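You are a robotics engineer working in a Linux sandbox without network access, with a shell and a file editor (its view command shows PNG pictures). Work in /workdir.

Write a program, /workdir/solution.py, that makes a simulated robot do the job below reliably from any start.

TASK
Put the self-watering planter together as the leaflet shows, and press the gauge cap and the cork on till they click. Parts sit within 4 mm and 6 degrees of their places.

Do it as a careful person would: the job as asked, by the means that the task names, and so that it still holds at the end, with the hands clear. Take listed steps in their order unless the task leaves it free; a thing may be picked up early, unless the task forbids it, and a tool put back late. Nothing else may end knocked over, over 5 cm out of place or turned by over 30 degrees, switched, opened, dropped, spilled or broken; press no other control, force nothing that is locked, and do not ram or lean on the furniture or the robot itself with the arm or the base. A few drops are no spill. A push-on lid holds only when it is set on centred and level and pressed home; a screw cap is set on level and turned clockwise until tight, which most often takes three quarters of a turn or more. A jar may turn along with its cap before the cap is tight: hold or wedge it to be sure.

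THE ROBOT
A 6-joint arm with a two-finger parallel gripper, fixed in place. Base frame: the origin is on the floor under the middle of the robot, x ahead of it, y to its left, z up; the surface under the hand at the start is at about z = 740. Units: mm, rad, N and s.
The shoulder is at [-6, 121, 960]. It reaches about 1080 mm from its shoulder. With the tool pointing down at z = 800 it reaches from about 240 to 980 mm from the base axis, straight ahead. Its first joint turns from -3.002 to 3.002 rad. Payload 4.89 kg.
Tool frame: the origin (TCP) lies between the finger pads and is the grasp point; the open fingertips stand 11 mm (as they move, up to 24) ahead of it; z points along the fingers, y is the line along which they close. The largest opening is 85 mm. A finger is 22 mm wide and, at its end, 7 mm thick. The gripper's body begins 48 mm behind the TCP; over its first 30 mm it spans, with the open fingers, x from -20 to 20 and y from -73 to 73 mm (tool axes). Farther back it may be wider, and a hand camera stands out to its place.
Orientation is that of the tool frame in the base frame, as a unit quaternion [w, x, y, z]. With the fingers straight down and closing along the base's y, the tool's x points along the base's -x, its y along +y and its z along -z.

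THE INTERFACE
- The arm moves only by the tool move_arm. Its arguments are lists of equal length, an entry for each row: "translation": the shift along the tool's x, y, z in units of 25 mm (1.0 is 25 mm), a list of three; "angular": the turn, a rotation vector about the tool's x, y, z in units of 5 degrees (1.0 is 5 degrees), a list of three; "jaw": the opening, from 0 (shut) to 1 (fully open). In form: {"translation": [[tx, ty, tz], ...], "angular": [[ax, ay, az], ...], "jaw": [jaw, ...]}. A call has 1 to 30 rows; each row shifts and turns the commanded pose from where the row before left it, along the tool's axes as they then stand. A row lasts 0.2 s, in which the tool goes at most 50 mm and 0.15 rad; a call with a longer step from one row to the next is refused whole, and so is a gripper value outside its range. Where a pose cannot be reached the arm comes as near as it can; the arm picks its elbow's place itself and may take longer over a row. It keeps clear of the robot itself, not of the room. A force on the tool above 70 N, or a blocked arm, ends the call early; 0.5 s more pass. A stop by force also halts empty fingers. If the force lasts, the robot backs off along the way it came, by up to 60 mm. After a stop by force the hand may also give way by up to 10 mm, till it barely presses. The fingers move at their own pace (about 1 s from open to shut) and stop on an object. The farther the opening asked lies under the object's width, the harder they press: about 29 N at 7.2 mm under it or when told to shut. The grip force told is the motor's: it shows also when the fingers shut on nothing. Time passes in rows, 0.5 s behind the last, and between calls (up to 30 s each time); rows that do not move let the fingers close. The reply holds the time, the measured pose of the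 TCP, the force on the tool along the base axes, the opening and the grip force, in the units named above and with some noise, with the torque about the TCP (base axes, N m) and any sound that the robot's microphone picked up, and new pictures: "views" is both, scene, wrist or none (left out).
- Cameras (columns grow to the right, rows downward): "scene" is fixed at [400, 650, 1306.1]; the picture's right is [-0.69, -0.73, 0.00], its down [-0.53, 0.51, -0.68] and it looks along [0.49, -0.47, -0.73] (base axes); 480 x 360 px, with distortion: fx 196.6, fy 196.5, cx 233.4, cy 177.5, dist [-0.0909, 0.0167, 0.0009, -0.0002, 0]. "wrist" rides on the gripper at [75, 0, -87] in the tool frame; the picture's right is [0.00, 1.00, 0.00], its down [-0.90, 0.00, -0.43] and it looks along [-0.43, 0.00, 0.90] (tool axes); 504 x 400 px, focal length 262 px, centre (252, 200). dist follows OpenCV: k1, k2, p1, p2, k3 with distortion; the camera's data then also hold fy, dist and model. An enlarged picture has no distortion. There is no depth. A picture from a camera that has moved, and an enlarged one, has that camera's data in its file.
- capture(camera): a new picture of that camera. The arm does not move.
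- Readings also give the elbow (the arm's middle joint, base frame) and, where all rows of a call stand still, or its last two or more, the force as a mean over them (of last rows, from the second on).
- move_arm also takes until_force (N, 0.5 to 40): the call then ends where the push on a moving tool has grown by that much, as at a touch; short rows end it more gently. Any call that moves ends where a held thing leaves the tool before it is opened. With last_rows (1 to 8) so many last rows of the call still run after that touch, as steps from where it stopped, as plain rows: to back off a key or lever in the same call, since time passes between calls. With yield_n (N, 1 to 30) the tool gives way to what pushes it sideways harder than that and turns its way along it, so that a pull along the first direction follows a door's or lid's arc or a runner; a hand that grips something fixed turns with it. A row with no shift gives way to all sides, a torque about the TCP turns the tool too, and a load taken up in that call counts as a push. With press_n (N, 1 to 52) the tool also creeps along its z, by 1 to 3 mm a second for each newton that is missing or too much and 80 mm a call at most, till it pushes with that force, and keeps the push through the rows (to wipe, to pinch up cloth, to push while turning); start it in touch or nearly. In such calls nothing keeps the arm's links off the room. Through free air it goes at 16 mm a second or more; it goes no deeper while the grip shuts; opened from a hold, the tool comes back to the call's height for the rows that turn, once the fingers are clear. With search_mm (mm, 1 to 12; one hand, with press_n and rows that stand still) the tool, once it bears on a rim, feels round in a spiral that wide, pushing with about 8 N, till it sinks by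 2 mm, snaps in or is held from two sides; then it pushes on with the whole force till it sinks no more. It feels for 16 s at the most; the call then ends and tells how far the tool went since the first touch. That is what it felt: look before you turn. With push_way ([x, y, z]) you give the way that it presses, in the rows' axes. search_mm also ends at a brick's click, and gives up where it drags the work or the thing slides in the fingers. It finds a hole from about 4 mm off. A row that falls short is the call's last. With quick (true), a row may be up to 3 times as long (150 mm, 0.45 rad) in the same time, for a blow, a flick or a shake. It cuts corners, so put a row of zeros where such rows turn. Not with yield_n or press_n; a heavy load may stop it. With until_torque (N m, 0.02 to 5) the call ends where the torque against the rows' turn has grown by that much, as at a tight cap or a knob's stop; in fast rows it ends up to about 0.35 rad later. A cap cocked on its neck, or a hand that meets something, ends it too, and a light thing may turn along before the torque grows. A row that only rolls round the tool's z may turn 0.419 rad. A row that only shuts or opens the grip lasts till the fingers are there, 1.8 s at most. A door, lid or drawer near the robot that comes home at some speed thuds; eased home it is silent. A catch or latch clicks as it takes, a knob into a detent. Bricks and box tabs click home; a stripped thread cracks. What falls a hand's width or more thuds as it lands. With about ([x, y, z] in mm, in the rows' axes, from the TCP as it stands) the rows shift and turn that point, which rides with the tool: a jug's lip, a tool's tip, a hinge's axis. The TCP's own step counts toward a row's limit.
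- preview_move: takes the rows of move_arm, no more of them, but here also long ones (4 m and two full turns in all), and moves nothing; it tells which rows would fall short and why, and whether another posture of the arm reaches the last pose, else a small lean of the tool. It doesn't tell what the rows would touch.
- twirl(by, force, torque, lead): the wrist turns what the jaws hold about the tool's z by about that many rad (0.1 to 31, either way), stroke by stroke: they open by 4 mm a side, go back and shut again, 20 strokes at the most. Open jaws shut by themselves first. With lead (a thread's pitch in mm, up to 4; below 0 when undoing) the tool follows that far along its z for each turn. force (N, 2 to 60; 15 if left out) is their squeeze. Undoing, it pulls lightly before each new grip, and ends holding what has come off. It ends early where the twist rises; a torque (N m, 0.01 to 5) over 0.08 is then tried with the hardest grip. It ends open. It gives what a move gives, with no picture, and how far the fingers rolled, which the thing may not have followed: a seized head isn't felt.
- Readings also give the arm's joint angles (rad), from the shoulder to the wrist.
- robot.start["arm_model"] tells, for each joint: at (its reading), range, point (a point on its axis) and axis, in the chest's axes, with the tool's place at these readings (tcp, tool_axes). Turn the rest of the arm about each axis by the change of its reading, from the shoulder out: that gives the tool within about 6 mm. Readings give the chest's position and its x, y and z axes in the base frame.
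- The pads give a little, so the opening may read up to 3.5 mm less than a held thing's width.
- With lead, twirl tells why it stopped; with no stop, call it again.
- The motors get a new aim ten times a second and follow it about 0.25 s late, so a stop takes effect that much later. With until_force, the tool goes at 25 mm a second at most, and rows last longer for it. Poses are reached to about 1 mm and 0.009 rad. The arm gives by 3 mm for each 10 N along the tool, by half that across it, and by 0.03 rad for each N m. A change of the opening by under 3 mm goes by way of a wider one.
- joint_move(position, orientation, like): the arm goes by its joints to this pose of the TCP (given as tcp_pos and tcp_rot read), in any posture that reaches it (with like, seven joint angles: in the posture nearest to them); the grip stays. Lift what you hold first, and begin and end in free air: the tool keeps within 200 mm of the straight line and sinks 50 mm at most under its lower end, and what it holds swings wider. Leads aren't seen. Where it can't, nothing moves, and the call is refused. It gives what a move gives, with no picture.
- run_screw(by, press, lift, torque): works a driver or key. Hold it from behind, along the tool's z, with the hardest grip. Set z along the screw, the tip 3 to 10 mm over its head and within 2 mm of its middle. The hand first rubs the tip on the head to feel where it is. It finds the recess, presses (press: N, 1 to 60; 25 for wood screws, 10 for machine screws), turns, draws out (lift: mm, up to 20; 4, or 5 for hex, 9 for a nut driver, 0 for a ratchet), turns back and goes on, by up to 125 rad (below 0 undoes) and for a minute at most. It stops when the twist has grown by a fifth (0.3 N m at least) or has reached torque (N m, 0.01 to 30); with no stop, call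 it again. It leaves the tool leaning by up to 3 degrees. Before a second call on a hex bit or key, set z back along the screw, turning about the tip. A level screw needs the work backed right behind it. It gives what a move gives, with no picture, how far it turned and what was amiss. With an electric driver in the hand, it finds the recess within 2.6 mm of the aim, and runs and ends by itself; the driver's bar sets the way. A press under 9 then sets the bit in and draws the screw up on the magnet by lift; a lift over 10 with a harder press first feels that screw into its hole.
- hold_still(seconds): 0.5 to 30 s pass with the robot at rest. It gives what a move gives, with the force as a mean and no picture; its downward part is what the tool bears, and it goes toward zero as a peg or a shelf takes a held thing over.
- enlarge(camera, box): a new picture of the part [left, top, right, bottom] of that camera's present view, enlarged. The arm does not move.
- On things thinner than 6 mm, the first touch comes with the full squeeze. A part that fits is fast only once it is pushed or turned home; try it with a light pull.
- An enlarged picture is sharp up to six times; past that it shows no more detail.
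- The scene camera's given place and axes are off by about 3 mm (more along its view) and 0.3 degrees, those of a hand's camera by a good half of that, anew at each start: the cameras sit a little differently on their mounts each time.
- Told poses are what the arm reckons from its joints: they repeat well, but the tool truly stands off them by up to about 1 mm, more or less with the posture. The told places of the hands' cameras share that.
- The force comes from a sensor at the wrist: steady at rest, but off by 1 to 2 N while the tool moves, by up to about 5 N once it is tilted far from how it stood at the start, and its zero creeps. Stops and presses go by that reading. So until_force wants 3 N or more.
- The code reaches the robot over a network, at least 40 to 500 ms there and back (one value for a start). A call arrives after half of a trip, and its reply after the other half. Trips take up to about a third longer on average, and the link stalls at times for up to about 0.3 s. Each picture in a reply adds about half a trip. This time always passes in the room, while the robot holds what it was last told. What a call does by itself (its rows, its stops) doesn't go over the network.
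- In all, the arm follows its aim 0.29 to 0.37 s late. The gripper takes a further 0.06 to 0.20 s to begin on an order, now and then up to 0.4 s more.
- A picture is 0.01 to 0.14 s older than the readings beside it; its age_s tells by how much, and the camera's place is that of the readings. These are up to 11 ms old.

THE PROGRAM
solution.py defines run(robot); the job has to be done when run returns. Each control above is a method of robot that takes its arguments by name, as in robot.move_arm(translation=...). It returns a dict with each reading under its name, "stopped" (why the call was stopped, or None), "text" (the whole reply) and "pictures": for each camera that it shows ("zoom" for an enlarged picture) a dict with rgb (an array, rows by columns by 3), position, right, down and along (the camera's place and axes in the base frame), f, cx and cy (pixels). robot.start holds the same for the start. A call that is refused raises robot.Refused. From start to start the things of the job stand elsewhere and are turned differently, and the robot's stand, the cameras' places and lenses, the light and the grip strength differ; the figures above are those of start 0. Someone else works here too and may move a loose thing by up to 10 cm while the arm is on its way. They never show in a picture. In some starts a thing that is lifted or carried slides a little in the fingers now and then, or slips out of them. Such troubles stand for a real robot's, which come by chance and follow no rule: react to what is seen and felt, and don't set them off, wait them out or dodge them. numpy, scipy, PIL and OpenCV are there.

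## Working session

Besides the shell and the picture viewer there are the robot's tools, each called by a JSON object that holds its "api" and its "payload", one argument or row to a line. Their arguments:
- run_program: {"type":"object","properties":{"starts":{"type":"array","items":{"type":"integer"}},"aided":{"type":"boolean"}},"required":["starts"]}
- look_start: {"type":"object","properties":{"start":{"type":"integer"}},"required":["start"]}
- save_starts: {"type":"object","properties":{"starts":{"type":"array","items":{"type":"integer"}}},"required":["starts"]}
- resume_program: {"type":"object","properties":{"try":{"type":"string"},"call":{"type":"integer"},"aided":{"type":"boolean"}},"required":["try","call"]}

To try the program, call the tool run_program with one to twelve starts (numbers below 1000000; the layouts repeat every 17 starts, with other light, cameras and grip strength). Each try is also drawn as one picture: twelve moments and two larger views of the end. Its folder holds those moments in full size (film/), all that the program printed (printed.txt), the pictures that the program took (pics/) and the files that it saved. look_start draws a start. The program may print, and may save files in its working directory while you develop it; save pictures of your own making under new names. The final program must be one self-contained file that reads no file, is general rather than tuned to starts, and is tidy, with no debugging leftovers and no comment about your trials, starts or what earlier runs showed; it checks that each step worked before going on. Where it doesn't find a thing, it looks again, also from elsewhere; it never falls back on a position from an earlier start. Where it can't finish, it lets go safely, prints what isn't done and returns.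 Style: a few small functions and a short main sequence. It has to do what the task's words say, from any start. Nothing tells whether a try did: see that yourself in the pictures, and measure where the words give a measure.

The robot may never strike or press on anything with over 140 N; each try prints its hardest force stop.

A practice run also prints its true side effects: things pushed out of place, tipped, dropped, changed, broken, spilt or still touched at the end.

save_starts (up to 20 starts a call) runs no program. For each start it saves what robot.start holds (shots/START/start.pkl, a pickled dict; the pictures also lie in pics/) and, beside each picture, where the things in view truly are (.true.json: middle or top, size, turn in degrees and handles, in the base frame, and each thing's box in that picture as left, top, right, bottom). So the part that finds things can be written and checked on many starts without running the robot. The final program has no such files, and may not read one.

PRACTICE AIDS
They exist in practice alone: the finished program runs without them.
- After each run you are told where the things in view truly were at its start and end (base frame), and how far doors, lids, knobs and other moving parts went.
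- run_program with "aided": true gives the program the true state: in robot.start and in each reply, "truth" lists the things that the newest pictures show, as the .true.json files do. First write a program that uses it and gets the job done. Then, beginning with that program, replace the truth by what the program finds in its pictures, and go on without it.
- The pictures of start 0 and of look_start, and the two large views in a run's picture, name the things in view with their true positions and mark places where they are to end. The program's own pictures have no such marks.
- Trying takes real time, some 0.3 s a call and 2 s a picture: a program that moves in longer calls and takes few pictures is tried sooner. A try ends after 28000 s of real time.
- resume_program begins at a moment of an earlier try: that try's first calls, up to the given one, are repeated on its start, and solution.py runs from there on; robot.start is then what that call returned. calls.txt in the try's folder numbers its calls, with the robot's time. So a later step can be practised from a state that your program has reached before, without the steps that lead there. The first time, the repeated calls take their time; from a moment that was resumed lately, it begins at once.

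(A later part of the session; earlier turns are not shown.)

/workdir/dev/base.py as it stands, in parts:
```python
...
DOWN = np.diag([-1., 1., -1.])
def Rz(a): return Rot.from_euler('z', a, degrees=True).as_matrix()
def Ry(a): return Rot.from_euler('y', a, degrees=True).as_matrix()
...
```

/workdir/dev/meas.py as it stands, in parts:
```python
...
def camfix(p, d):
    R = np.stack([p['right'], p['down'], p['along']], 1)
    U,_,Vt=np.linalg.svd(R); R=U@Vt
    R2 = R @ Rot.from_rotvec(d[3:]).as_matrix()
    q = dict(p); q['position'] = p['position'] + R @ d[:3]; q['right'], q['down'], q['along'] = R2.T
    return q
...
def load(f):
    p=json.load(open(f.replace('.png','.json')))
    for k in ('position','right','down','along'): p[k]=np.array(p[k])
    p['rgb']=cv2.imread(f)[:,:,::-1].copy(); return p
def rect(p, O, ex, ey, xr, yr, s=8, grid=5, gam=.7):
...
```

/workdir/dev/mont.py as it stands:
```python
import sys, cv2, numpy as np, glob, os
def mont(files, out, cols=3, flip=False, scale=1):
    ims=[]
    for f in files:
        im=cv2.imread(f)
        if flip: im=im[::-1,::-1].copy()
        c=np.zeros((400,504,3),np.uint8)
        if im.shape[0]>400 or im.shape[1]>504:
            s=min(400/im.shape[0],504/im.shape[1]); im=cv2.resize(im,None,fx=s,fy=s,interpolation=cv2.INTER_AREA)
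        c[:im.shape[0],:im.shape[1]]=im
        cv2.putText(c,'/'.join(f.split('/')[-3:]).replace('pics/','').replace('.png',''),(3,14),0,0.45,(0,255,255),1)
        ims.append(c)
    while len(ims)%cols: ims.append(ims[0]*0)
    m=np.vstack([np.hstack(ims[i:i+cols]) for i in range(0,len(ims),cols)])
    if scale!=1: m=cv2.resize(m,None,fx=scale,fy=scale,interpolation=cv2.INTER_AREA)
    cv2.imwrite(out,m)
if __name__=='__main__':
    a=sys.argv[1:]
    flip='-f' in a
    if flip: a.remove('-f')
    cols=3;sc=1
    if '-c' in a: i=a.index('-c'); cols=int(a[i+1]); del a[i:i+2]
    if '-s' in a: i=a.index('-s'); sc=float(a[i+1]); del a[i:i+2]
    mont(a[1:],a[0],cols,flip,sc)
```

{"api": "run_program", "payload": {
  "starts": [0,1,2,3,4,5,6,7,8],
  "aided": true
}}

```text
start 0: the program crashed; ended at 31 s after 10 calls; force stops 0; side effects: none; picture: runs/006_start0/film.png
truly, at the start (base frame, mm): clay wick middle [615.0, 543.0, 758.0], turned -33.0 degrees; bamboo cover middle [635.0, 296.0, 758.0], turned -92.0 degrees; green potted succulent middle [504.0, -18.0, 795.0], turned 106.0 degrees; orange potted succulent middle [460.0, 153.0, 782.0], turned -141.0 degrees; blue potted succulent middle [728.0, -102.0, 789.0], turned 107.0 degrees; gauge tube middle [576.0, 21.0, 788.0], turned 140.0 degrees; red float middle [909.0, 49.0, 803.0], turned -128.0 degrees; gauge cap middle [860.0, 397.0, 765.0], turned -57.0 degrees; filler cork middle [827.0, 567.0, 755.0], turned -174.0 degrees
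truly, at the end (base frame, mm): clay wick middle [615.0, 543.0, 758.0], turned -33.0 degrees; bamboo cover middle [635.0, 296.0, 758.0], turned -92.0 degrees; green potted succulent middle [504.0, -18.0, 795.0], turned 106.0 degrees; orange potted succulent middle [460.0, 153.0, 782.0], turned -141.0 degrees; blue potted succulent middle [728.0, -102.0, 789.0], turned 107.0 degrees; gauge tube middle [576.0, 21.0, 788.0], turned 140.0 degrees; red float middle [909.0, 49.0, 803.0], turned -128.0 degrees; gauge cap middle [860.0, 397.0, 765.0], turned -57.0 degrees; filler cork middle [827.0, 567.0, 755.0], turned -174.0 degrees; planter leaflet middle [1034.0, 422.0, 873.0], turned -86.0 degrees; ceramic trough middle [770.0, 300.0, 777.0], turned -90.0 degrees
Traceback (most recent call last):
  File "solution.py", line 82, in run
    keep(zoom_at(robot, pic, P, 2.5), 'zoom', 'panel')
    ~~~~^^^^^^^^^^^^^^^^^^^^^^^^^^^^^^^^^^^^^^^^^^^^^^
  File "solution.py", line 66, in keep
    out.append(dict(r['pictures'][cam], tcp=r['tcp_pos'], rot=r['tcp_rot'], tag=tag))
                                            ~^^^^^^^^^^^
KeyError: 'tcp_pos'

start 1: the program crashed; ended at 32 s after 10 calls; force stops 0; side effects: none; picture: runs/006_start1/film.png
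truly, at the start (base frame, mm): clay wick middle [752.0, 491.0, 758.0], turned -1.0 degrees; bamboo cover middle [455.0, 297.0, 758.0], turned -108.0 degrees; green potted succulent middle [546.0, -103.0, 795.0], turned -87.0 degrees; orange potted succulent middle [779.0, -172.0, 782.0], turned -114.0 degrees; blue potted succulent middle [610.0, 207.0, 789.0], turned 42.0 degrees; gauge tube middle [764.0, -9.0, 788.0], turned -166.0 degrees; red float middle [691.0, -73.0, 803.0], turned -93.0 degrees; gauge cap middle [616.0, 371.0, 765.0], turned 123.0 degrees; filler cork middle [710.0, 606.0, 755.0], turned -68.0 degrees; ceramic trough middle [720.0, 200.0, 777.0], turned -90.0 degrees; gauge holder middle [694.0, -41.0, 758.0], turned -93.0 degrees
truly, at the end (base frame, mm): clay wick middle [752.0, 491.0, 758.0], turned -1.0 degrees; bamboo cover middle [455.0, 297.0, 758.0], turned -108.0 degrees; green potted succulent middle [546.0, -103.0, 795.0], turned -87.0 degrees; orange potted succulent middle [779.0, -172.0, 782.0], turned -114.0 degrees; blue potted succulent middle [610.0, 207.0, 789.0], turned 42.0 degrees; gauge tube middle [764.0, -9.0, 788.0], turned -166.0 degrees; red float middle [691.0, -73.0, 803.0], turned -93.0 degrees; gauge cap middle [616.0, 371.0, 765.0], turned 123.0 degrees; filler cork middle [710.0, 606.0, 755.0], turned -68.0 degrees; planter leaflet middle [971.0, 382.0, 873.0], turned -90.0 degrees; ceramic trough middle [720.0, 200.0, 777.0], turned -90.0 degrees
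Traceback (most recent call last):
  File "solution.py", line 82, in run
    keep(zoom_at(robot, pic, P, 2.5), 'zoom', 'panel')
    ~~~~^^^^^^^^^^^^^^^^^^^^^^^^^^^^^^^^^^^^^^^^^^^^^^
  File "solution.py", line 66, in keep
    out.append(dict(r['pictures'][cam], tcp=r['tcp_pos'], rot=r['tcp_rot'], tag=tag))
                                            ~^^^^^^^^^^^
KeyError: 'tcp_pos'

start 2: the program crashed; ended at 34 s after 10 calls; force stops 0; side effects: none; picture: runs/006_start2/film.png
truly, at the start (base frame, mm): clay wick middle [803.0, 567.0, 758.0], turned -24.0 degrees; bamboo cover middle [406.0, 208.0, 758.0], turned 8.0 degrees; green potted succulent middle [565.0, 11.0, 795.0], turned 129.0 degrees; orange potted succulent middle [643.0, -129.0, 782.0], turned -16.0 degrees; blue potted succulent middle [442.0, 24.0, 789.0], turned -96.0 degrees; gauge tube middle [539.0, -189.0, 788.0], turned 42.0 degrees; red float middle [771.0, -144.0, 803.0], turned -88.0 degrees; gauge cap middle [566.0, 331.0, 765.0], turned -83.0 degrees; filler cork middle [679.0, 351.0, 755.0], turned 163.0 degrees; ceramic trough middle [670.0, 150.0, 777.0], turned -90.0 degrees; gauge holder middle [771.0, -112.0, 758.0], turned -88.0 degrees
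truly, at the end (base frame, mm): clay wick middle [803.0, 567.0, 758.0], turned -24.0 degrees; bamboo cover middle [406.0, 208.0, 758.0], turned 8.0 degrees; green potted succulent middle [565.0, 11.0, 795.0], turned 129.0 degrees; orange potted succulent middle [643.0, -129.0, 782.0], turned -16.0 degrees; blue potted succulent middle [442.0, 24.0, 789.0], turned -96.0 degrees; gauge tube middle [539.0, -189.0, 788.0], turned 42.0 degrees; red float middle [771.0, -144.0, 803.0], turned -88.0 degrees; gauge cap middle [566.0, 331.0, 765.0], turned -83.0 degrees; filler cork middle [679.0, 351.0, 755.0], turned 163.0 degrees; ceramic trough middle [670.0, 150.0, 777.0], turned -90.0 degrees; planter leaflet middle [899.0, 234.0, 873.0], turned -88.0 degrees
Traceback (most recent call last):
  File "solution.py", line 82, in run
    keep(zoom_at(robot, pic, P, 2.5), 'zoom', 'panel')
    ~~~~^^^^^^^^^^^^^^^^^^^^^^^^^^^^^^^^^^^^^^^^^^^^^^
  File "solution.py", line 66, in keep
    out.append(dict(r['pictures'][cam], tcp=r['tcp_pos'], rot=r['tcp_rot'], tag=tag))
                                            ~^^^^^^^^^^^
KeyError: 'tcp_pos'

start 3: the program crashed; ended at 33 s after 10 calls; force stops 0; side effects: none; picture: runs/006_start3/film.png
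truly, at the start (base frame, mm): clay wick middle [579.0, 605.0, 758.0], turned -129.0 degrees; bamboo cover middle [443.0, 367.0, 758.0], turned -26.0 degrees; green potted succulent middle [715.0, -51.0, 795.0], turned -95.0 degrees; orange potted succulent middle [526.0, 105.0, 782.0], turned 76.0 degrees; blue potted succulent middle [623.0, 8.0, 789.0], turned 66.0 degrees; gauge tube middle [581.0, -73.0, 788.0], turned -161.0 degrees; red float middle [792.0, -63.0, 803.0], turned -104.0 degrees; gauge cap middle [792.0, 679.0, 765.0], turned 44.0 degrees; filler cork middle [732.0, 564.0, 755.0], turned 141.0 degrees; gauge holder middle [800.0, -32.0, 758.0], turned -104.0 degrees
truly, at the end (base frame, mm): clay wick middle [579.0, 605.0, 758.0], turned -129.0 degrees; bamboo cover middle [443.0, 367.0, 758.0], turned -26.0 degrees; green potted succulent middle [715.0, -51.0, 795.0], turned -95.0 degrees; orange potted succulent middle [526.0, 105.0, 782.0], turned 76.0 degrees; blue potted succulent middle [623.0, 8.0, 789.0], turned 66.0 degrees; gauge tube middle [581.0, -73.0, 788.0], turned -161.0 degrees; red float middle [792.0, -63.0, 803.0], turned -104.0 degrees; gauge cap middle [792.0, 679.0, 765.0], turned 44.0 degrees; filler cork middle [732.0, 564.0, 755.0], turned 141.0 degrees; planter leaflet middle [951.0, 339.0, 873.0], turned -104.0 degrees; ceramic trough middle [720.0, 250.0, 777.0], turned -90.0 degrees
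Traceback (most recent call last):
  File "solution.py", line 82, in run
    keep(zoom_at(robot, pic, P, 2.5), 'zoom', 'panel')
    ~~~~^^^^^^^^^^^^^^^^^^^^^^^^^^^^^^^^^^^^^^^^^^^^^^
  File "solution.py", line 66, in keep
    out.append(dict(r['pictures'][cam], tcp=r['tcp_pos'], rot=r['tcp_rot'], tag=tag))
                                            ~^^^^^^^^^^^
KeyError: 'tcp_pos'

start 4: the program crashed; ended at 32 s after 10 calls; force stops 0; side effects: none; picture: runs/006_start4/film.png
truly, at the start (base frame, mm): clay wick middle [648.0, 524.0, 758.0], turned 28.0 degrees; bamboo cover middle [437.0, 187.0, 758.0], turned -62.0 degrees; green potted succulent middle [639.0, 4.0, 795.0], turned -128.0 degrees; orange potted succulent middle [630.0, -142.0, 782.0], turned -71.0 degrees; blue potted succulent middle [721.0, -112.0, 789.0], turned 76.0 degrees; gauge tube middle [760.0, 327.0, 788.0], turned -149.0 degrees; red float middle [765.0, 16.0, 803.0], turned -89.0 degrees; gauge cap middle [766.0, 420.0, 765.0], turned -9.0 degrees; filler cork middle [455.0, 553.0, 755.0], turned 100.0 degrees; ceramic trough middle [670.0, 250.0, 777.0], turned -90.0 degrees
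truly, at the end (base frame, mm): clay wick middle [648.0, 524.0, 758.0], turned 28.0 degrees; bamboo cover middle [437.0, 187.0, 758.0], turned -62.0 degrees; green potted succulent middle [639.0, 4.0, 795.0], turned -128.0 degrees; orange potted succulent middle [630.0, -142.0, 782.0], turned -71.0 degrees; blue potted succulent middle [721.0, -112.0, 789.0], turned 76.0 degrees; gauge tube middle [760.0, 327.0, 788.0], turned -149.0 degrees; red float middle [765.0, 16.0, 803.0], turned -89.0 degrees; gauge cap middle [766.0, 420.0, 765.0], turned -9.0 degrees; filler cork middle [455.0, 553.0, 755.0], turned 100.0 degrees; ceramic trough middle [670.0, 250.0, 777.0], turned -90.0 degrees; planter leaflet middle [938.0, 265.0, 873.0], turned -95.0 degrees; gauge holder middle [765.0, 48.0, 758.0], turned -89.0 degrees
Traceback (most recent call last):
  File "solution.py", line 82, in run
    keep(zoom_at(robot, pic, P, 2.5), 'zoom', 'panel')
    ~~~~^^^^^^^^^^^^^^^^^^^^^^^^^^^^^^^^^^^^^^^^^^^^^^
  File "solution.py", line 66, in keep
    out.append(dict(r['pictures'][cam], tcp=r['tcp_pos'], rot=r['tcp_rot'], tag=tag))
                                            ~^^^^^^^^^^^
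KeyError: 'tcp_pos'

start 5: the program crashed; ended at 34 s after 10 calls; force stops 0; side effects: none; picture: runs/006_start5/film.png
truly, at the start (base frame, mm): clay wick middle [482.0, 529.0, 758.0], turned -9.0 degrees; bamboo cover middle [548.0, 189.0, 758.0], turned -41.0 degrees; green potted succulent middle [780.0, 82.0, 795.0], turned 56.0 degrees; orange potted succulent middle [587.0, -16.0, 782.0], turned 34.0 degrees; blue potted succulent middle [695.0, -91.0, 789.0], turned -86.0 degrees; gauge tube middle [883.0, 357.0, 788.0], turned 168.0 degrees; red float middle [909.0, 25.0, 803.0], turned -62.0 degrees; gauge cap middle [632.0, 444.0, 765.0], turned 111.0 degrees; filler cork middle [814.0, 517.0, 755.0], turned 86.0 degrees; ceramic trough middle [770.0, 300.0, 777.0], turned -90.0 degrees
truly, at the end (base frame, mm): clay wick middle [482.0, 529.0, 758.0], turned -9.0 degrees; bamboo cover middle [548.0, 189.0, 758.0], turned -41.0 degrees; green potted succulent middle [780.0, 82.0, 795.0], turned 56.0 degrees; orange potted succulent middle [587.0, -16.0, 782.0], turned 34.0 degrees; blue potted succulent middle [695.0, -91.0, 789.0], turned -86.0 degrees; gauge tube middle [883.0, 357.0, 788.0], turned 168.0 degrees; red float middle [909.0, 25.0, 803.0], turned -62.0 degrees; gauge cap middle [632.0, 444.0, 765.0], turned 111.0 degrees; filler cork middle [814.0, 517.0, 755.0], turned 86.0 degrees; planter leaflet middle [1032.0, 420.0, 873.0], turned -89.0 degrees; ceramic trough middle [770.0, 300.0, 777.0], turned -90.0 degrees
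Traceback (most recent call last):
  File "solution.py", line 82, in run
    keep(zoom_at(robot, pic, P, 2.5), 'zoom', 'panel')
    ~~~~^^^^^^^^^^^^^^^^^^^^^^^^^^^^^^^^^^^^^^^^^^^^^^
  File "solution.py", line 66, in keep
    out.append(dict(r['pictures'][cam], tcp=r['tcp_pos'], rot=r['tcp_rot'], tag=tag))
                                            ~^^^^^^^^^^^
KeyError: 'tcp_pos'

start 6: the program crashed; ended at 32 s after 10 calls; force stops 0; side effects: none; picture: runs/006_start6/film.png
truly, at the start (base frame, mm): clay wick middle [390.0, 564.0, 758.0], turned 138.0 degrees; bamboo cover middle [461.0, 213.0, 758.0], turned -79.0 degrees; green potted succulent middle [876.0, -92.0, 795.0], turned 141.0 degrees; orange potted succulent middle [683.0, -127.0, 782.0], turned 93.0 degrees; blue potted succulent middle [508.0, -60.0, 789.0], turned -99.0 degrees; gauge tube middle [713.0, -262.0, 788.0], turned -126.0 degrees; red float middle [773.0, -101.0, 803.0], turned -85.0 degrees; gauge cap middle [679.0, 463.0, 765.0], turned -53.0 degrees; filler cork middle [642.0, 399.0, 755.0], turned 4.0 degrees; gauge holder middle [770.0, -69.0, 758.0], turned -85.0 degrees
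truly, at the end (base frame, mm): clay wick middle [390.0, 564.0, 758.0], turned 138.0 degrees; bamboo cover middle [461.0, 213.0, 758.0], turned -79.0 degrees; green potted succulent middle [876.0, -92.0, 795.0], turned 141.0 degrees; orange potted succulent middle [683.0, -127.0, 782.0], turned 93.0 degrees; blue potted succulent middle [508.0, -60.0, 789.0], turned -99.0 degrees; gauge tube middle [713.0, -262.0, 788.0], turned -126.0 degrees; red float middle [773.0, -101.0, 803.0], turned -85.0 degrees; gauge cap middle [679.0, 463.0, 765.0], turned -53.0 degrees; filler cork middle [642.0, 399.0, 755.0], turned 4.0 degrees; planter leaflet middle [879.0, 317.0, 873.0], turned -80.0 degrees; ceramic trough middle [670.0, 150.0, 777.0], turned -90.0 degrees
Traceback (most recent call last):
  File "solution.py", line 82, in run
    keep(zoom_at(robot, pic, P, 2.5), 'zoom', 'panel')
    ~~~~^^^^^^^^^^^^^^^^^^^^^^^^^^^^^^^^^^^^^^^^^^^^^^
  File "solution.py", line 66, in keep
    out.append(dict(r['pictures'][cam], tcp=r['tcp_pos'], rot=r['tcp_rot'], tag=tag))
                                            ~^^^^^^^^^^^
KeyError: 'tcp_pos'

start 7: the program crashed; ended at 29 s after 10 calls; force stops 0; side effects: none; picture: runs/006_start7/film.png
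truly, at the start (base frame, mm): clay wick middle [796.0, 602.0, 758.0], turned 35.0 degrees; bamboo cover middle [432.0, 92.0, 758.0], turned 25.0 degrees; green potted succulent middle [654.0, -78.0, 795.0], turned 89.0 degrees; orange potted succulent middle [862.0, -108.0, 782.0], turned 178.0 degrees; blue potted succulent middle [489.0, -207.0, 789.0], turned 67.0 degrees; gauge tube middle [497.0, -104.0, 788.0], turned 118.0 degrees; red float middle [785.0, -50.0, 803.0], turned -88.0 degrees; gauge cap middle [384.0, 424.0, 765.0], turned -26.0 degrees; filler cork middle [523.0, 267.0, 755.0], turned -31.0 degrees
truly, at the end (base frame, mm): clay wick middle [796.0, 602.0, 758.0], turned 35.0 degrees; bamboo cover middle [432.0, 92.0, 758.0], turned 25.0 degrees; green potted succulent middle [654.0, -78.0, 795.0], turned 89.0 degrees; orange potted succulent middle [862.0, -108.0, 782.0], turned 178.0 degrees; blue potted succulent middle [489.0, -207.0, 789.0], turned 67.0 degrees; gauge tube middle [497.0, -104.0, 788.0], turned 118.0 degrees; red float middle [785.0, -50.0, 803.0], turned -88.0 degrees; gauge cap middle [384.0, 424.0, 765.0], turned -26.0 degrees; filler cork middle [523.0, 267.0, 755.0], turned -31.0 degrees; ceramic trough middle [670.0, 200.0, 777.0], turned -90.0 degrees; planter leaflet middle [939.0, 205.0, 873.0], turned -91.0 degrees; gauge holder middle [784.0, -18.0, 758.0], turned -88.0 degrees
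Traceback (most recent call last):
  File "solution.py", line 82, in run
    keep(zoom_at(robot, pic, P, 2.5), 'zoom', 'panel')
    ~~~~^^^^^^^^^^^^^^^^^^^^^^^^^^^^^^^^^^^^^^^^^^^^^^
  File "solution.py", line 66, in keep
    out.append(dict(r['pictures'][cam], tcp=r['tcp_pos'], rot=r['tcp_rot'], tag=tag))
                                            ~^^^^^^^^^^^
KeyError: 'tcp_pos'

start 8: the program crashed; ended at 32 s after 10 calls; force stops 0; side effects: none; picture: runs/006_start8/film.png
truly, at the start (base frame, mm): clay wick middle [498.0, 693.0, 758.0], turned 141.0 degrees; bamboo cover middle [421.0, 309.0, 758.0], turned -118.0 degrees; green potted succulent middle [839.0, -56.0, 795.0], turned 16.0 degrees; orange potted succulent middle [421.0, -14.0, 782.0], turned 154.0 degrees; blue potted succulent middle [451.0, 90.0, 789.0], turned 19.0 degrees; gauge tube middle [770.0, 365.0, 788.0], turned -16.0 degrees; red float middle [620.0, -11.0, 803.0], turned -94.0 degrees; gauge cap middle [735.0, 563.0, 765.0], turned -171.0 degrees; filler cork middle [674.0, 508.0, 755.0], turned 168.0 degrees; ceramic trough middle [670.0, 300.0, 777.0], turned -90.0 degrees; gauge holder middle [623.0, 20.0, 758.0], turned -94.0 degrees
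truly, at the end (base frame, mm): clay wick middle [498.0, 693.0, 758.0], turned 141.0 degrees; bamboo cover middle [421.0, 309.0, 758.0], turned -118.0 degrees; green potted succulent middle [839.0, -56.0, 795.0], turned 16.0 degrees; orange potted succulent middle [421.0, -14.0, 782.0], turned 154.0 degrees; blue potted succulent middle [451.0, 90.0, 789.0], turned 19.0 degrees; gauge tube middle [770.0, 365.0, 788.0], turned -16.0 degrees; red float middle [620.0, -11.0, 803.0], turned -94.0 degrees; gauge cap middle [735.0, 563.0, 765.0], turned -171.0 degrees; filler cork middle [674.0, 508.0, 755.0], turned 168.0 degrees; planter leaflet middle [911.0, 434.0, 873.0], turned -90.0 degrees; ceramic trough middle [670.0, 300.0, 777.0], turned -90.0 degrees
Traceback (most recent call last):
  File "solution.py", line 82, in run
    keep(zoom_at(robot, pic, P, 2.5), 'zoom', 'panel')
    ~~~~^^^^^^^^^^^^^^^^^^^^^^^^^^^^^^^^^^^^^^^^^^^^^^
  File "solution.py", line 66, in keep
    out.append(dict(r['pictures'][cam], tcp=r['tcp_pos'], rot=r['tcp_rot'], tag=tag))
                                            ~^^^^^^^^^^^
KeyError: 'tcp_pos'
```

{"api": "run_program", "payload": {
  "starts": [9,10,11,12,13,14,15,16],
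  "aided": true
}}

```text
start 9: the program crashed; ended at 33 s after 10 calls; force stops 0; side effects: none; picture: runs/007_start9/film.png
truly, at the start (base frame, mm): clay wick middle [719.0, 647.0, 758.0], turned -87.0 degrees; bamboo cover middle [510.0, 271.0, 758.0], turned 146.0 degrees; green potted succulent middle [895.0, -89.0, 795.0], turned 35.0 degrees; orange potted succulent middle [538.0, -13.0, 782.0], turned 38.0 degrees; blue potted succulent middle [765.0, -133.0, 789.0], turned 52.0 degrees; gauge tube middle [869.0, 106.0, 788.0], turned -38.0 degrees; red float middle [777.0, -25.0, 803.0], turned -99.0 degrees; gauge cap middle [587.0, 435.0, 765.0], turned 62.0 degrees; filler cork middle [814.0, 448.0, 755.0], turned 104.0 degrees
truly, at the end (base frame, mm): clay wick middle [719.0, 647.0, 758.0], turned -87.0 degrees; bamboo cover middle [510.0, 271.0, 758.0], turned 146.0 degrees; green potted succulent middle [895.0, -89.0, 795.0], turned 35.0 degrees; orange potted succulent middle [538.0, -13.0, 782.0], turned 38.0 degrees; blue potted succulent middle [765.0, -133.0, 789.0], turned 52.0 degrees; gauge tube middle [869.0, 106.0, 788.0], turned -38.0 degrees; red float middle [777.0, -25.0, 803.0], turned -99.0 degrees; gauge cap middle [587.0, 435.0, 765.0], turned 62.0 degrees; filler cork middle [814.0, 448.0, 755.0], turned 104.0 degrees; planter leaflet middle [960.0, 379.0, 873.0], turned -88.0 degrees; ceramic trough middle [770.0, 250.0, 777.0], turned -90.0 degrees
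Traceback (most recent call last):
  File "solution.py", line 82, in run
    keep(zoom_at(robot, pic, P, 2.5), 'zoom', 'panel')
    ~~~~^^^^^^^^^^^^^^^^^^^^^^^^^^^^^^^^^^^^^^^^^^^^^^
  File "solution.py", line 66, in keep
    out.append(dict(r['pictures'][cam], tcp=r['tcp_pos'], rot=r['tcp_rot'], tag=tag))
                                            ~^^^^^^^^^^^
KeyError: 'tcp_pos'

start 10: the program crashed; ended at 30 s after 10 calls; force stops 0; side effects: none; picture: runs/007_start10/film.png
truly, at the start (base frame, mm): clay wick middle [737.0, 499.0, 758.0], turned 30.0 degrees; bamboo cover middle [500.0, 170.0, 758.0], turned -28.0 degrees; green potted succulent middle [878.0, 152.0, 795.0], turned 82.0 degrees; orange potted succulent middle [661.0, -114.0, 782.0], turned 126.0 degrees; blue potted succulent middle [874.0, -187.0, 789.0], turned -118.0 degrees; gauge tube middle [606.0, 20.0, 788.0], turned -168.0 degrees; red float middle [839.0, -63.0, 803.0], turned -94.0 degrees; gauge cap middle [566.0, 472.0, 765.0], turned -91.0 degrees; filler cork middle [863.0, 397.0, 755.0], turned -78.0 degrees
truly, at the end (base frame, mm): clay wick middle [737.0, 499.0, 758.0], turned 30.0 degrees; bamboo cover middle [500.0, 170.0, 758.0], turned -28.0 degrees; green potted succulent middle [878.0, 152.0, 795.0], turned 82.0 degrees; orange potted succulent middle [661.0, -114.0, 782.0], turned 126.0 degrees; blue potted succulent middle [874.0, -187.0, 789.0], turned -118.0 degrees; gauge tube middle [606.0, 20.0, 788.0], turned -168.0 degrees; red float middle [839.0, -63.0, 803.0], turned -94.0 degrees; gauge cap middle [566.0, 472.0, 765.0], turned -91.0 degrees; filler cork middle [863.0, 397.0, 755.0], turned -78.0 degrees; ceramic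 trough middle [770.0, 200.0, 777.0], turned -90.0 degrees; planter leaflet middle [1044.0, 218.0, 873.0], turned -87.0 degrees; gauge holder middle [841.0, -31.0, 758.0], turned -94.0 degrees
Traceback (most recent call last):
  File "solution.py", line 82, in run
    keep(zoom_at(robot, pic, P, 2.5), 'zoom', 'panel')
    ~~~~^^^^^^^^^^^^^^^^^^^^^^^^^^^^^^^^^^^^^^^^^^^^^^
  File "solution.py", line 66, in keep
    out.append(dict(r['pictures'][cam], tcp=r['tcp_pos'], rot=r['tcp_rot'], tag=tag))
                                            ~^^^^^^^^^^^
KeyError: 'tcp_pos'

start 11: the program crashed; ended at 30 s after 10 calls; force stops 0; side effects: none; picture: runs/007_start11/film.png
truly, at the start (base frame, mm): clay wick middle [623.0, 606.0, 758.0], turned 9.0 degrees; bamboo cover middle [474.0, 392.0, 758.0], turned 179.0 degrees; green potted succulent middle [472.0, 167.0, 795.0], turned -7.0 degrees; orange potted succulent middle [558.0, 205.0, 782.0], turned 27.0 degrees; blue potted succulent middle [533.0, -4.0, 789.0], turned -151.0 degrees; gauge tube middle [738.0, -127.0, 788.0], turned -40.0 degrees; red float middle [806.0, -9.0, 803.0], turned -88.0 degrees; gauge cap middle [818.0, 338.0, 765.0], turned -127.0 degrees; filler cork middle [827.0, 521.0, 755.0], turned -157.0 degrees; ceramic trough middle [720.0, 300.0, 777.0], turned -90.0 degrees
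truly, at the end (base frame, mm): clay wick middle [623.0, 606.0, 758.0], turned 9.0 degrees; bamboo cover middle [474.0, 392.0, 758.0], turned 179.0 degrees; green potted succulent middle [472.0, 167.0, 795.0], turned -7.0 degrees; orange potted succulent middle [558.0, 205.0, 782.0], turned 27.0 degrees; blue potted succulent middle [533.0, -4.0, 789.0], turned -151.0 degrees; gauge tube middle [738.0, -127.0, 788.0], turned -40.0 degrees; red float middle [806.0, -9.0, 803.0], turned -88.0 degrees; gauge cap middle [818.0, 338.0, 765.0], turned -127.0 degrees; filler cork middle [827.0, 521.0, 755.0], turned -157.0 degrees; planter leaflet middle [968.0, 417.0, 873.0], turned -90.0 degrees; ceramic trough middle [720.0, 300.0, 777.0], turned -90.0 degrees
Traceback (most recent call last):
  File "solution.py", line 82, in run
    keep(zoom_at(robot, pic, P, 2.5), 'zoom', 'panel')
    ~~~~^^^^^^^^^^^^^^^^^^^^^^^^^^^^^^^^^^^^^^^^^^^^^^
  File "solution.py", line 66, in keep
    out.append(dict(r['pictures'][cam], tcp=r['tcp_pos'], rot=r['tcp_rot'], tag=tag))
                                            ~^^^^^^^^^^^
KeyError: 'tcp_pos'

start 12: the program crashed; ended at 30 s after 10 calls; force stops 0; side effects: none; picture: runs/007_start12/film.png
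truly, at the start (base frame, mm): clay wick middle [634.0, 560.0, 758.0], turned -88.0 degrees; bamboo cover middle [494.0, 276.0, 758.0], turned -85.0 degrees; green potted succulent middle [625.0, 54.0, 795.0], turned 85.0 degrees; orange potted succulent middle [871.0, 175.0, 782.0], turned -78.0 degrees; blue potted succulent middle [766.0, 62.0, 789.0], turned -121.0 degrees; gauge tube middle [739.0, -84.0, 788.0], turned 35.0 degrees; red float middle [908.0, 16.0, 803.0], turned -84.0 degrees; gauge cap middle [859.0, 519.0, 765.0], turned -33.0 degrees; filler cork middle [547.0, 611.0, 755.0], turned 55.0 degrees
truly, at the end (base frame, mm): clay wick middle [634.0, 560.0, 758.0], turned -88.0 degrees; bamboo cover middle [494.0, 276.0, 758.0], turned -85.0 degrees; green potted succulent middle [625.0, 54.0, 795.0], turned 85.0 degrees; orange potted succulent middle [871.0, 175.0, 782.0], turned -78.0 degrees; blue potted succulent middle [766.0, 62.0, 789.0], turned -121.0 degrees; gauge tube middle [739.0, -84.0, 788.0], turned 35.0 degrees; red float middle [908.0, 16.0, 803.0], turned -84.0 degrees; gauge cap middle [859.0, 519.0, 765.0], turned -33.0 degrees; filler cork middle [547.0, 611.0, 755.0], turned 55.0 degrees; planter leaflet middle [1033.0, 414.0, 873.0], turned -88.0 degrees; ceramic trough middle [770.0, 300.0, 777.0], turned -90.0 degrees
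Traceback (most recent call last):
  File "solution.py", line 82, in run
    keep(zoom_at(robot, pic, P, 2.5), 'zoom', 'panel')
    ~~~~^^^^^^^^^^^^^^^^^^^^^^^^^^^^^^^^^^^^^^^^^^^^^^
  File "solution.py", line 66, in keep
    out.append(dict(r['pictures'][cam], tcp=r['tcp_pos'], rot=r['tcp_rot'], tag=tag))
                                            ~^^^^^^^^^^^
KeyError: 'tcp_pos'

start 13: the program crashed; ended at 31 s after 10 calls; force stops 0; side effects: none; picture: runs/007_start13/film.png
truly, at the start (base frame, mm): clay wick middle [614.0, 526.0, 758.0], turned 91.0 degrees; bamboo cover middle [478.0, 186.0, 758.0], turned -119.0 degrees; green potted succulent middle [667.0, -13.0, 795.0], turned -77.0 degrees; orange potted succulent middle [915.0, 63.0, 782.0], turned -152.0 degrees; blue potted succulent middle [570.0, -166.0, 789.0], turned 81.0 degrees; gauge tube middle [821.0, 316.0, 788.0], turned 53.0 degrees; red float middle [795.0, -23.0, 803.0], turned -93.0 degrees; gauge cap middle [790.0, 462.0, 765.0], turned 65.0 degrees; filler cork middle [810.0, 542.0, 755.0], turned -112.0 degrees
truly, at the end (base frame, mm): clay wick middle [614.0, 526.0, 758.0], turned 91.0 degrees; bamboo cover middle [478.0, 186.0, 758.0], turned -119.0 degrees; green potted succulent middle [667.0, -13.0, 795.0], turned -77.0 degrees; orange potted succulent middle [915.0, 63.0, 782.0], turned -152.0 degrees; blue potted succulent middle [570.0, -166.0, 789.0], turned 81.0 degrees; gauge tube middle [821.0, 316.0, 788.0], turned 53.0 degrees; red float middle [795.0, -23.0, 803.0], turned -93.0 degrees; gauge cap middle [790.0, 462.0, 765.0], turned 65.0 degrees; filler cork middle [810.0, 542.0, 755.0], turned -112.0 degrees; planter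 leaflet middle [969.0, 363.0, 873.0], turned -93.0 degrees; ceramic trough middle [720.0, 250.0, 777.0], turned -90.0 degrees
Traceback (most recent call last):
  File "solution.py", line 82, in run
    keep(zoom_at(robot, pic, P, 2.5), 'zoom', 'panel')
    ~~~~^^^^^^^^^^^^^^^^^^^^^^^^^^^^^^^^^^^^^^^^^^^^^^
  File "solution.py", line 66, in keep
    out.append(dict(r['pictures'][cam], tcp=r['tcp_pos'], rot=r['tcp_rot'], tag=tag))
                                            ~^^^^^^^^^^^
KeyError: 'tcp_pos'

start 14: the program crashed; ended at 34 s after 10 calls; force stops 0; side effects: none; picture: runs/007_start14/film.png
truly, at the start (base frame, mm): clay wick middle [612.0, 626.0, 758.0], turned 6.0 degrees; bamboo cover middle [630.0, 195.0, 758.0], turned -73.0 degrees; green potted succulent middle [782.0, -40.0, 795.0], turned 122.0 degrees; orange potted succulent middle [547.0, -49.0, 782.0], turned 28.0 degrees; blue potted succulent middle [723.0, -136.0, 789.0], turned -24.0 degrees; gauge tube middle [916.0, 0.0, 788.0], turned 166.0 degrees; red float middle [1005.0, 4.0, 803.0], turned -85.0 degrees; gauge cap middle [696.0, 524.0, 765.0], turned 74.0 degrees; filler cork middle [689.0, 458.0, 755.0], turned 104.0 degrees; ceramic trough middle [820.0, 200.0, 777.0], turned -90.0 degrees
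truly, at the end (base frame, mm): clay wick middle [612.0, 626.0, 758.0], turned 6.0 degrees; bamboo cover middle [630.0, 195.0, 758.0], turned -73.0 degrees; green potted succulent middle [782.0, -40.0, 795.0], turned 122.0 degrees; orange potted succulent middle [547.0, -49.0, 782.0], turned 28.0 degrees; blue potted succulent middle [723.0, -136.0, 789.0], turned -24.0 degrees; gauge tube middle [916.0, 0.0, 788.0], turned 166.0 degrees; red float middle [1005.0, 4.0, 803.0], turned -85.0 degrees; gauge cap middle [696.0, 524.0, 765.0], turned 74.0 degrees; filler cork middle [689.0, 458.0, 755.0], turned 104.0 degrees; planter leaflet middle [1070.0, 361.0, 873.0], turned -97.0 degrees; ceramic trough middle [820.0, 200.0, 777.0], turned -90.0 degrees
Traceback (most recent call last):
  File "solution.py", line 82, in run
    keep(zoom_at(robot, pic, P, 2.5), 'zoom', 'panel')
    ~~~~^^^^^^^^^^^^^^^^^^^^^^^^^^^^^^^^^^^^^^^^^^^^^^
  File "solution.py", line 66, in keep
    out.append(dict(r['pictures'][cam], tcp=r['tcp_pos'], rot=r['tcp_rot'], tag=tag))
                                            ~^^^^^^^^^^^
KeyError: 'tcp_pos'

start 15: the program crashed; ended at 34 s after 10 calls; force stops 0; side effects: none; picture: runs/007_start15/film.png
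truly, at the start (base frame, mm): clay wick middle [404.0, 328.0, 758.0], turned -139.0 degrees; bamboo cover middle [567.0, 174.0, 758.0], turned -90.0 degrees; green potted succulent middle [706.0, -149.0, 795.0], turned -71.0 degrees; orange potted succulent middle [822.0, 133.0, 782.0], turned 82.0 degrees; blue potted succulent middle [707.0, -43.0, 789.0], turned -101.0 degrees; gauge tube middle [629.0, -37.0, 788.0], turned 22.0 degrees; red float middle [867.0, -77.0, 803.0], turned -96.0 degrees; gauge cap middle [668.0, 641.0, 765.0], turned 75.0 degrees; filler cork middle [614.0, 553.0, 755.0], turned 24.0 degrees
truly, at the end (base frame, mm): clay wick middle [404.0, 328.0, 758.0], turned -139.0 degrees; bamboo cover middle [567.0, 174.0, 758.0], turned -90.0 degrees; green potted succulent middle [706.0, -149.0, 795.0], turned -71.0 degrees; orange potted succulent middle [822.0, 133.0, 782.0], turned 82.0 degrees; blue potted succulent middle [707.0, -43.0, 789.0], turned -101.0 degrees; gauge tube middle [629.0, -37.0, 788.0], turned 22.0 degrees; red float middle [867.0, -77.0, 803.0], turned -96.0 degrees; gauge cap middle [668.0, 641.0, 765.0], turned 75.0 degrees; filler cork middle [614.0, 553.0, 755.0], turned 24.0 degrees; ceramic trough middle [720.0, 200.0, 777.0], turned -90.0 degrees; planter leaflet middle [987.0, 262.0, 873.0], turned -86.0 degrees; gauge holder middle [871.0, -45.0, 758.0], turned -96.0 degrees
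Traceback (most recent call last):
  File "solution.py", line 82, in run
    keep(zoom_at(robot, pic, P, 2.5), 'zoom', 'panel')
    ~~~~^^^^^^^^^^^^^^^^^^^^^^^^^^^^^^^^^^^^^^^^^^^^^^
  File "solution.py", line 66, in keep
    out.append(dict(r['pictures'][cam], tcp=r['tcp_pos'], rot=r['tcp_rot'], tag=tag))
                                            ~^^^^^^^^^^^
KeyError: 'tcp_pos'

start 16: the program crashed; ended at 32 s after 10 calls; force stops 0; side effects: none; picture: runs/007_start16/film.png
truly, at the start (base frame, mm): clay wick middle [707.0, 653.0, 758.0], turned -23.0 degrees; bamboo cover middle [503.0, 148.0, 758.0], turned -98.0 degrees; green potted succulent middle [873.0, -20.0, 795.0], turned 81.0 degrees; orange potted succulent middle [798.0, -141.0, 782.0], turned 3.0 degrees; blue potted succulent middle [630.0, -19.0, 789.0], turned -88.0 degrees; gauge tube middle [765.0, 263.0, 788.0], turned 99.0 degrees; red float middle [767.0, 11.0, 803.0], turned -90.0 degrees; gauge cap middle [759.0, 325.0, 765.0], turned -145.0 degrees; filler cork middle [732.0, 536.0, 755.0], turned 63.0 degrees; gauge holder middle [767.0, 43.0, 758.0], turned -90.0 degrees; ceramic trough middle [670.0, 200.0, 777.0], turned -90.0 degrees
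truly, at the end (base frame, mm): clay wick middle [707.0, 653.0, 758.0], turned -23.0 degrees; bamboo cover middle [503.0, 148.0, 758.0], turned -98.0 degrees; green potted succulent middle [873.0, -20.0, 795.0], turned 81.0 degrees; orange potted succulent middle [798.0, -141.0, 782.0], turned 3.0 degrees; blue potted succulent middle [630.0, -19.0, 789.0], turned -88.0 degrees; gauge tube middle [765.0, 263.0, 788.0], turned 99.0 degrees; red float middle [767.0, 11.0, 803.0], turned -90.0 degrees; gauge cap middle [759.0, 325.0, 765.0], turned -145.0 degrees; filler cork middle [732.0, 536.0, 755.0], turned 63.0 degrees; planter leaflet middle [955.0, 283.0, 873.0], turned -90.0 degrees; ceramic trough middle [670.0, 200.0, 777.0], turned -90.0 degrees; gauge holder middle [767.0, 43.0, 758.0], turned -90.0 degrees
Traceback (most recent call last):
  File "solution.py", line 82, in run
    keep(zoom_at(robot, pic, P, 2.5), 'zoom', 'panel')
    ~~~~^^^^^^^^^^^^^^^^^^^^^^^^^^^^^^^^^^^^^^^^^^^^^^
  File "solution.py", line 66, in keep
    out.append(dict(r['pictures'][cam], tcp=r['tcp_pos'], rot=r['tcp_rot'], tag=tag))
                                            ~^^^^^^^^^^^
KeyError: 'tcp_pos'
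```

```bash
cd /workdir; cat > dev/truth.py <<'E'
import json, glob, numpy as np
LEAF={0:(1034,422,-86),1:(971,382,-90),2:(899,234,-88),3:(951,339,-104),4:(938,265,-95),5:(1032,420,-89),6:(879,317,-80),7:(939,205,-91),8:(911,434,-90),9:(960,379,-88),10:(1044,218,-87),11:(968,417,-90),12:(1033,414,-88),13:(969,363,-93),14:(1070,361,-97),15:(987,262,-86),16:(955,283,-90)}
TRO={0:(770,300),1:(720,200),2:(670,150),3:(720,250),4:(670,250),5:(770,300),6:(670,150),7:(670,200),8:(670,300),9:(770,250),10:(770,200),11:(720,300),12:(770,300),13:(720,250),14:(820,200),15:(720,200),16:(670,200)}
SHORT={'clay wick':'wick','bamboo cover':'cover','green potted succulent':'green','orange potted succulent':'orange','blue potted succulent':'blue','gauge tube':'tube','red float':'float','gauge cap':'cap','filler cork':'cork','ceramic trough':'trough','gauge holder':'holder','planter leaflet':'leaflet'}
def truth(s):
    s%=17
    T={SHORT[t['name']]:(t['centre'][0],t['centre'][1],t['yaw']) for t in json.load(open(f'/workdir/shots/{s}/pics/000_scene.true.json'))['things']}
    T['leaflet']=LEAF[s]; T['trough']=(*TRO[s],-90)
    x,y,a=T['float']; T['holder']=(x-32*np.cos(np.radians(a)),y-32*np.sin(np.radians(a)),a)
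    return T
def rundir(s): return f'/workdir/runs/{"006" if s<9 else "007"}_start{s}'
E
ls runs/006_start0/pics/*.png | tr '\n' ' '; python3 dev/mont.py -f -c 6 -s 0.55 dev/m1.png $(for s in $(seq 0 16); do ls runs/00[67]_start$s/pics/*zoom.png; done); python3 dev/mont.py -f -c 4 -s 0.8 dev/m2.png $(ls runs/006_start5/pics/*wrist.png | tail -8)
```

```text
runs/006_start0/pics/000_scene.png runs/006_start0/pics/000_wrist.png runs/006_start0/pics/002_wrist.png runs/006_start0/pics/003_wrist.png runs/006_start0/pics/005_wrist.png runs/006_start0/pics/006_wrist.png runs/006_start0/pics/008_wrist.png runs/006_start0/pics/009_wrist.png runs/006_start0/pics/011_wrist.png runs/006_start0/pics/012_wrist.png runs/006_start0/pics/014_zoom.png 
```

View /workdir/dev/m1.png

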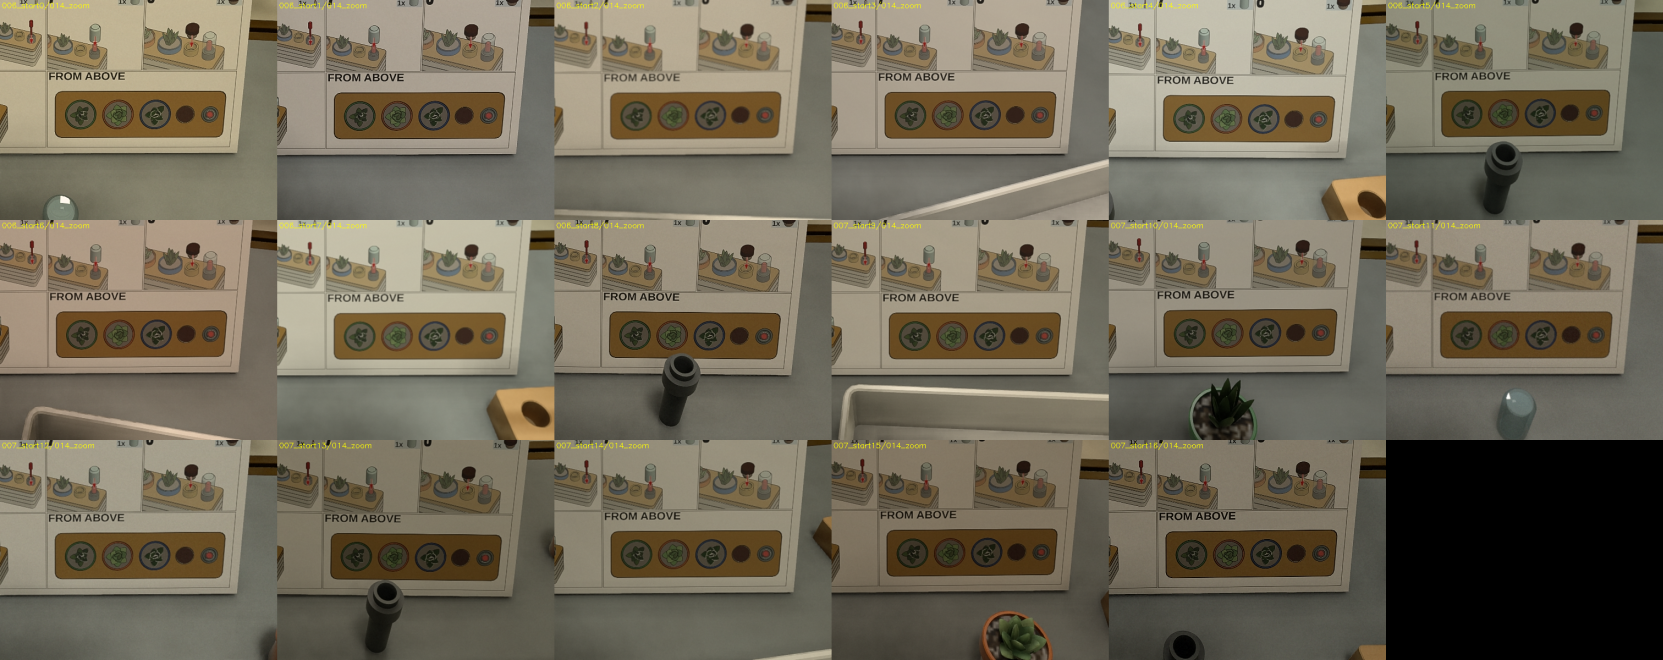

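View /workdir/dev/m2.png

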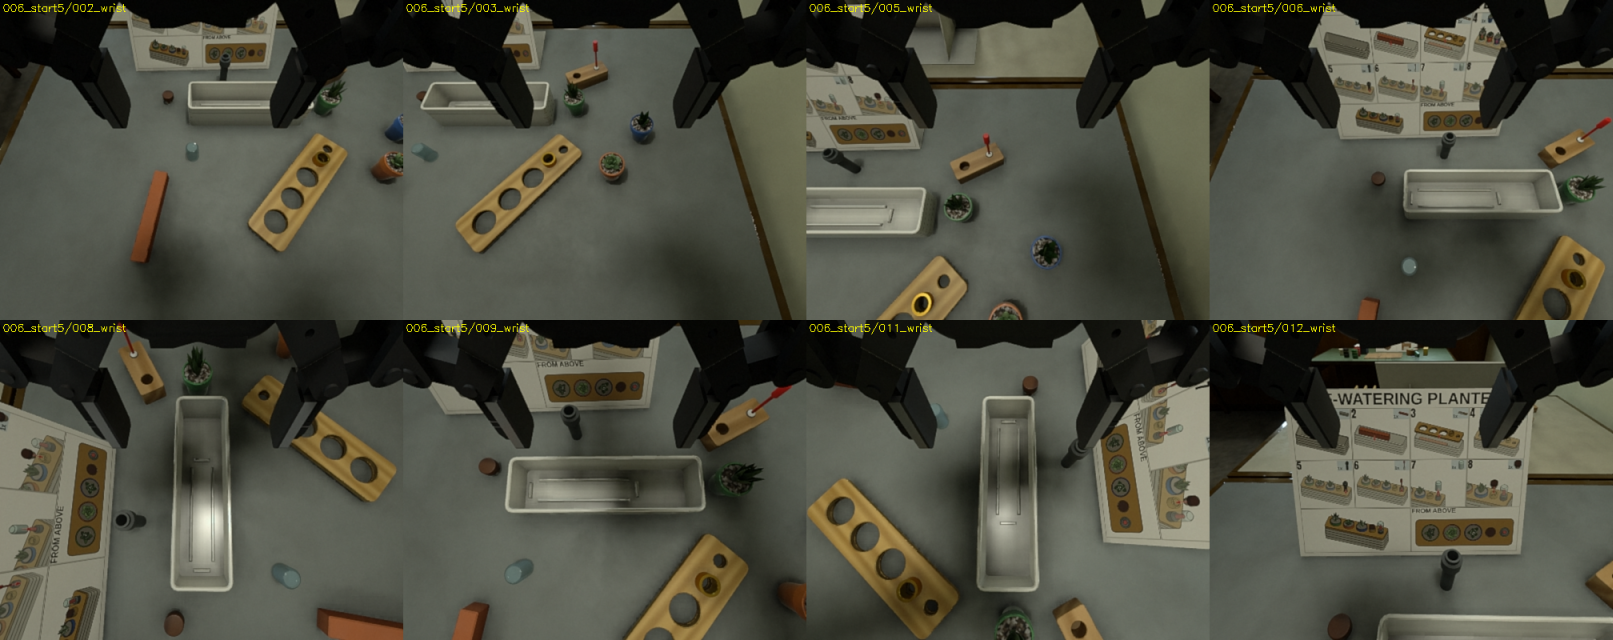

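```bash
cd /workdir
cat > /tmp/b.py <<'E'
exec(open('/workdir/dev/meas.py').read())
v=pickle.load(open('runs/005_start3/views.pkl','rb'))
x=np.load('/tmp/cal5b.npy'); d=x[:6]
R=Rz(-90); O=np.array([720,250,739])
P=[load(f'runs/004_start3/pics/{n}_zoom.png') for n in ('002','003','006','007')]
a=np.hstack([rect(camfix(P[1],d),O+[0,0,11],R[:,0],R[:,1],(-160,-80),(-30,30),s=9),rect(camfix(P[0],d),O+[0,0,11],R[:,0],R[:,1],(0,80),(-30,30),s=9)])
b=np.hstack([rect(camfix(P[0],d),O+[0,0,75],R[:,0],R[:,1],(120,160),(-50,-10),s=9),rect(camfix(P[2],d),O+[0,0,75],R[:,0],R[:,1],(120,160),(10,50),s=9),rect(camfix(P[2],d),O+[18,0,0],R[:,0],[0,0,1],(10,50),(-10,30),s=9),rect(camfix(P[3],d),O+[18,0,0],R[:,0],[0,0,1],(-155,-115),(-10,30),s=9)])
p=camfix(v['clay wick'][1],d); R=Rz(51); O=np.array([579,605,739])
c=np.hstack([rect(p,O-R[:,0]*95,R[:,1],[0,0,1],(-20,20),(-5,45),s=9),rect(camfix(v['clay wick'][0],d),O+[0,0,37],R[:,0],R[:,1],(-100,20),(-25,25),s=9)])
cv2.imwrite('dev/m1.png',np.vstack([a[:,:1440],b[:,:1440],c[:,:1440]]))
E
python3 /tmp/b.py
```

```text
(no output)
```

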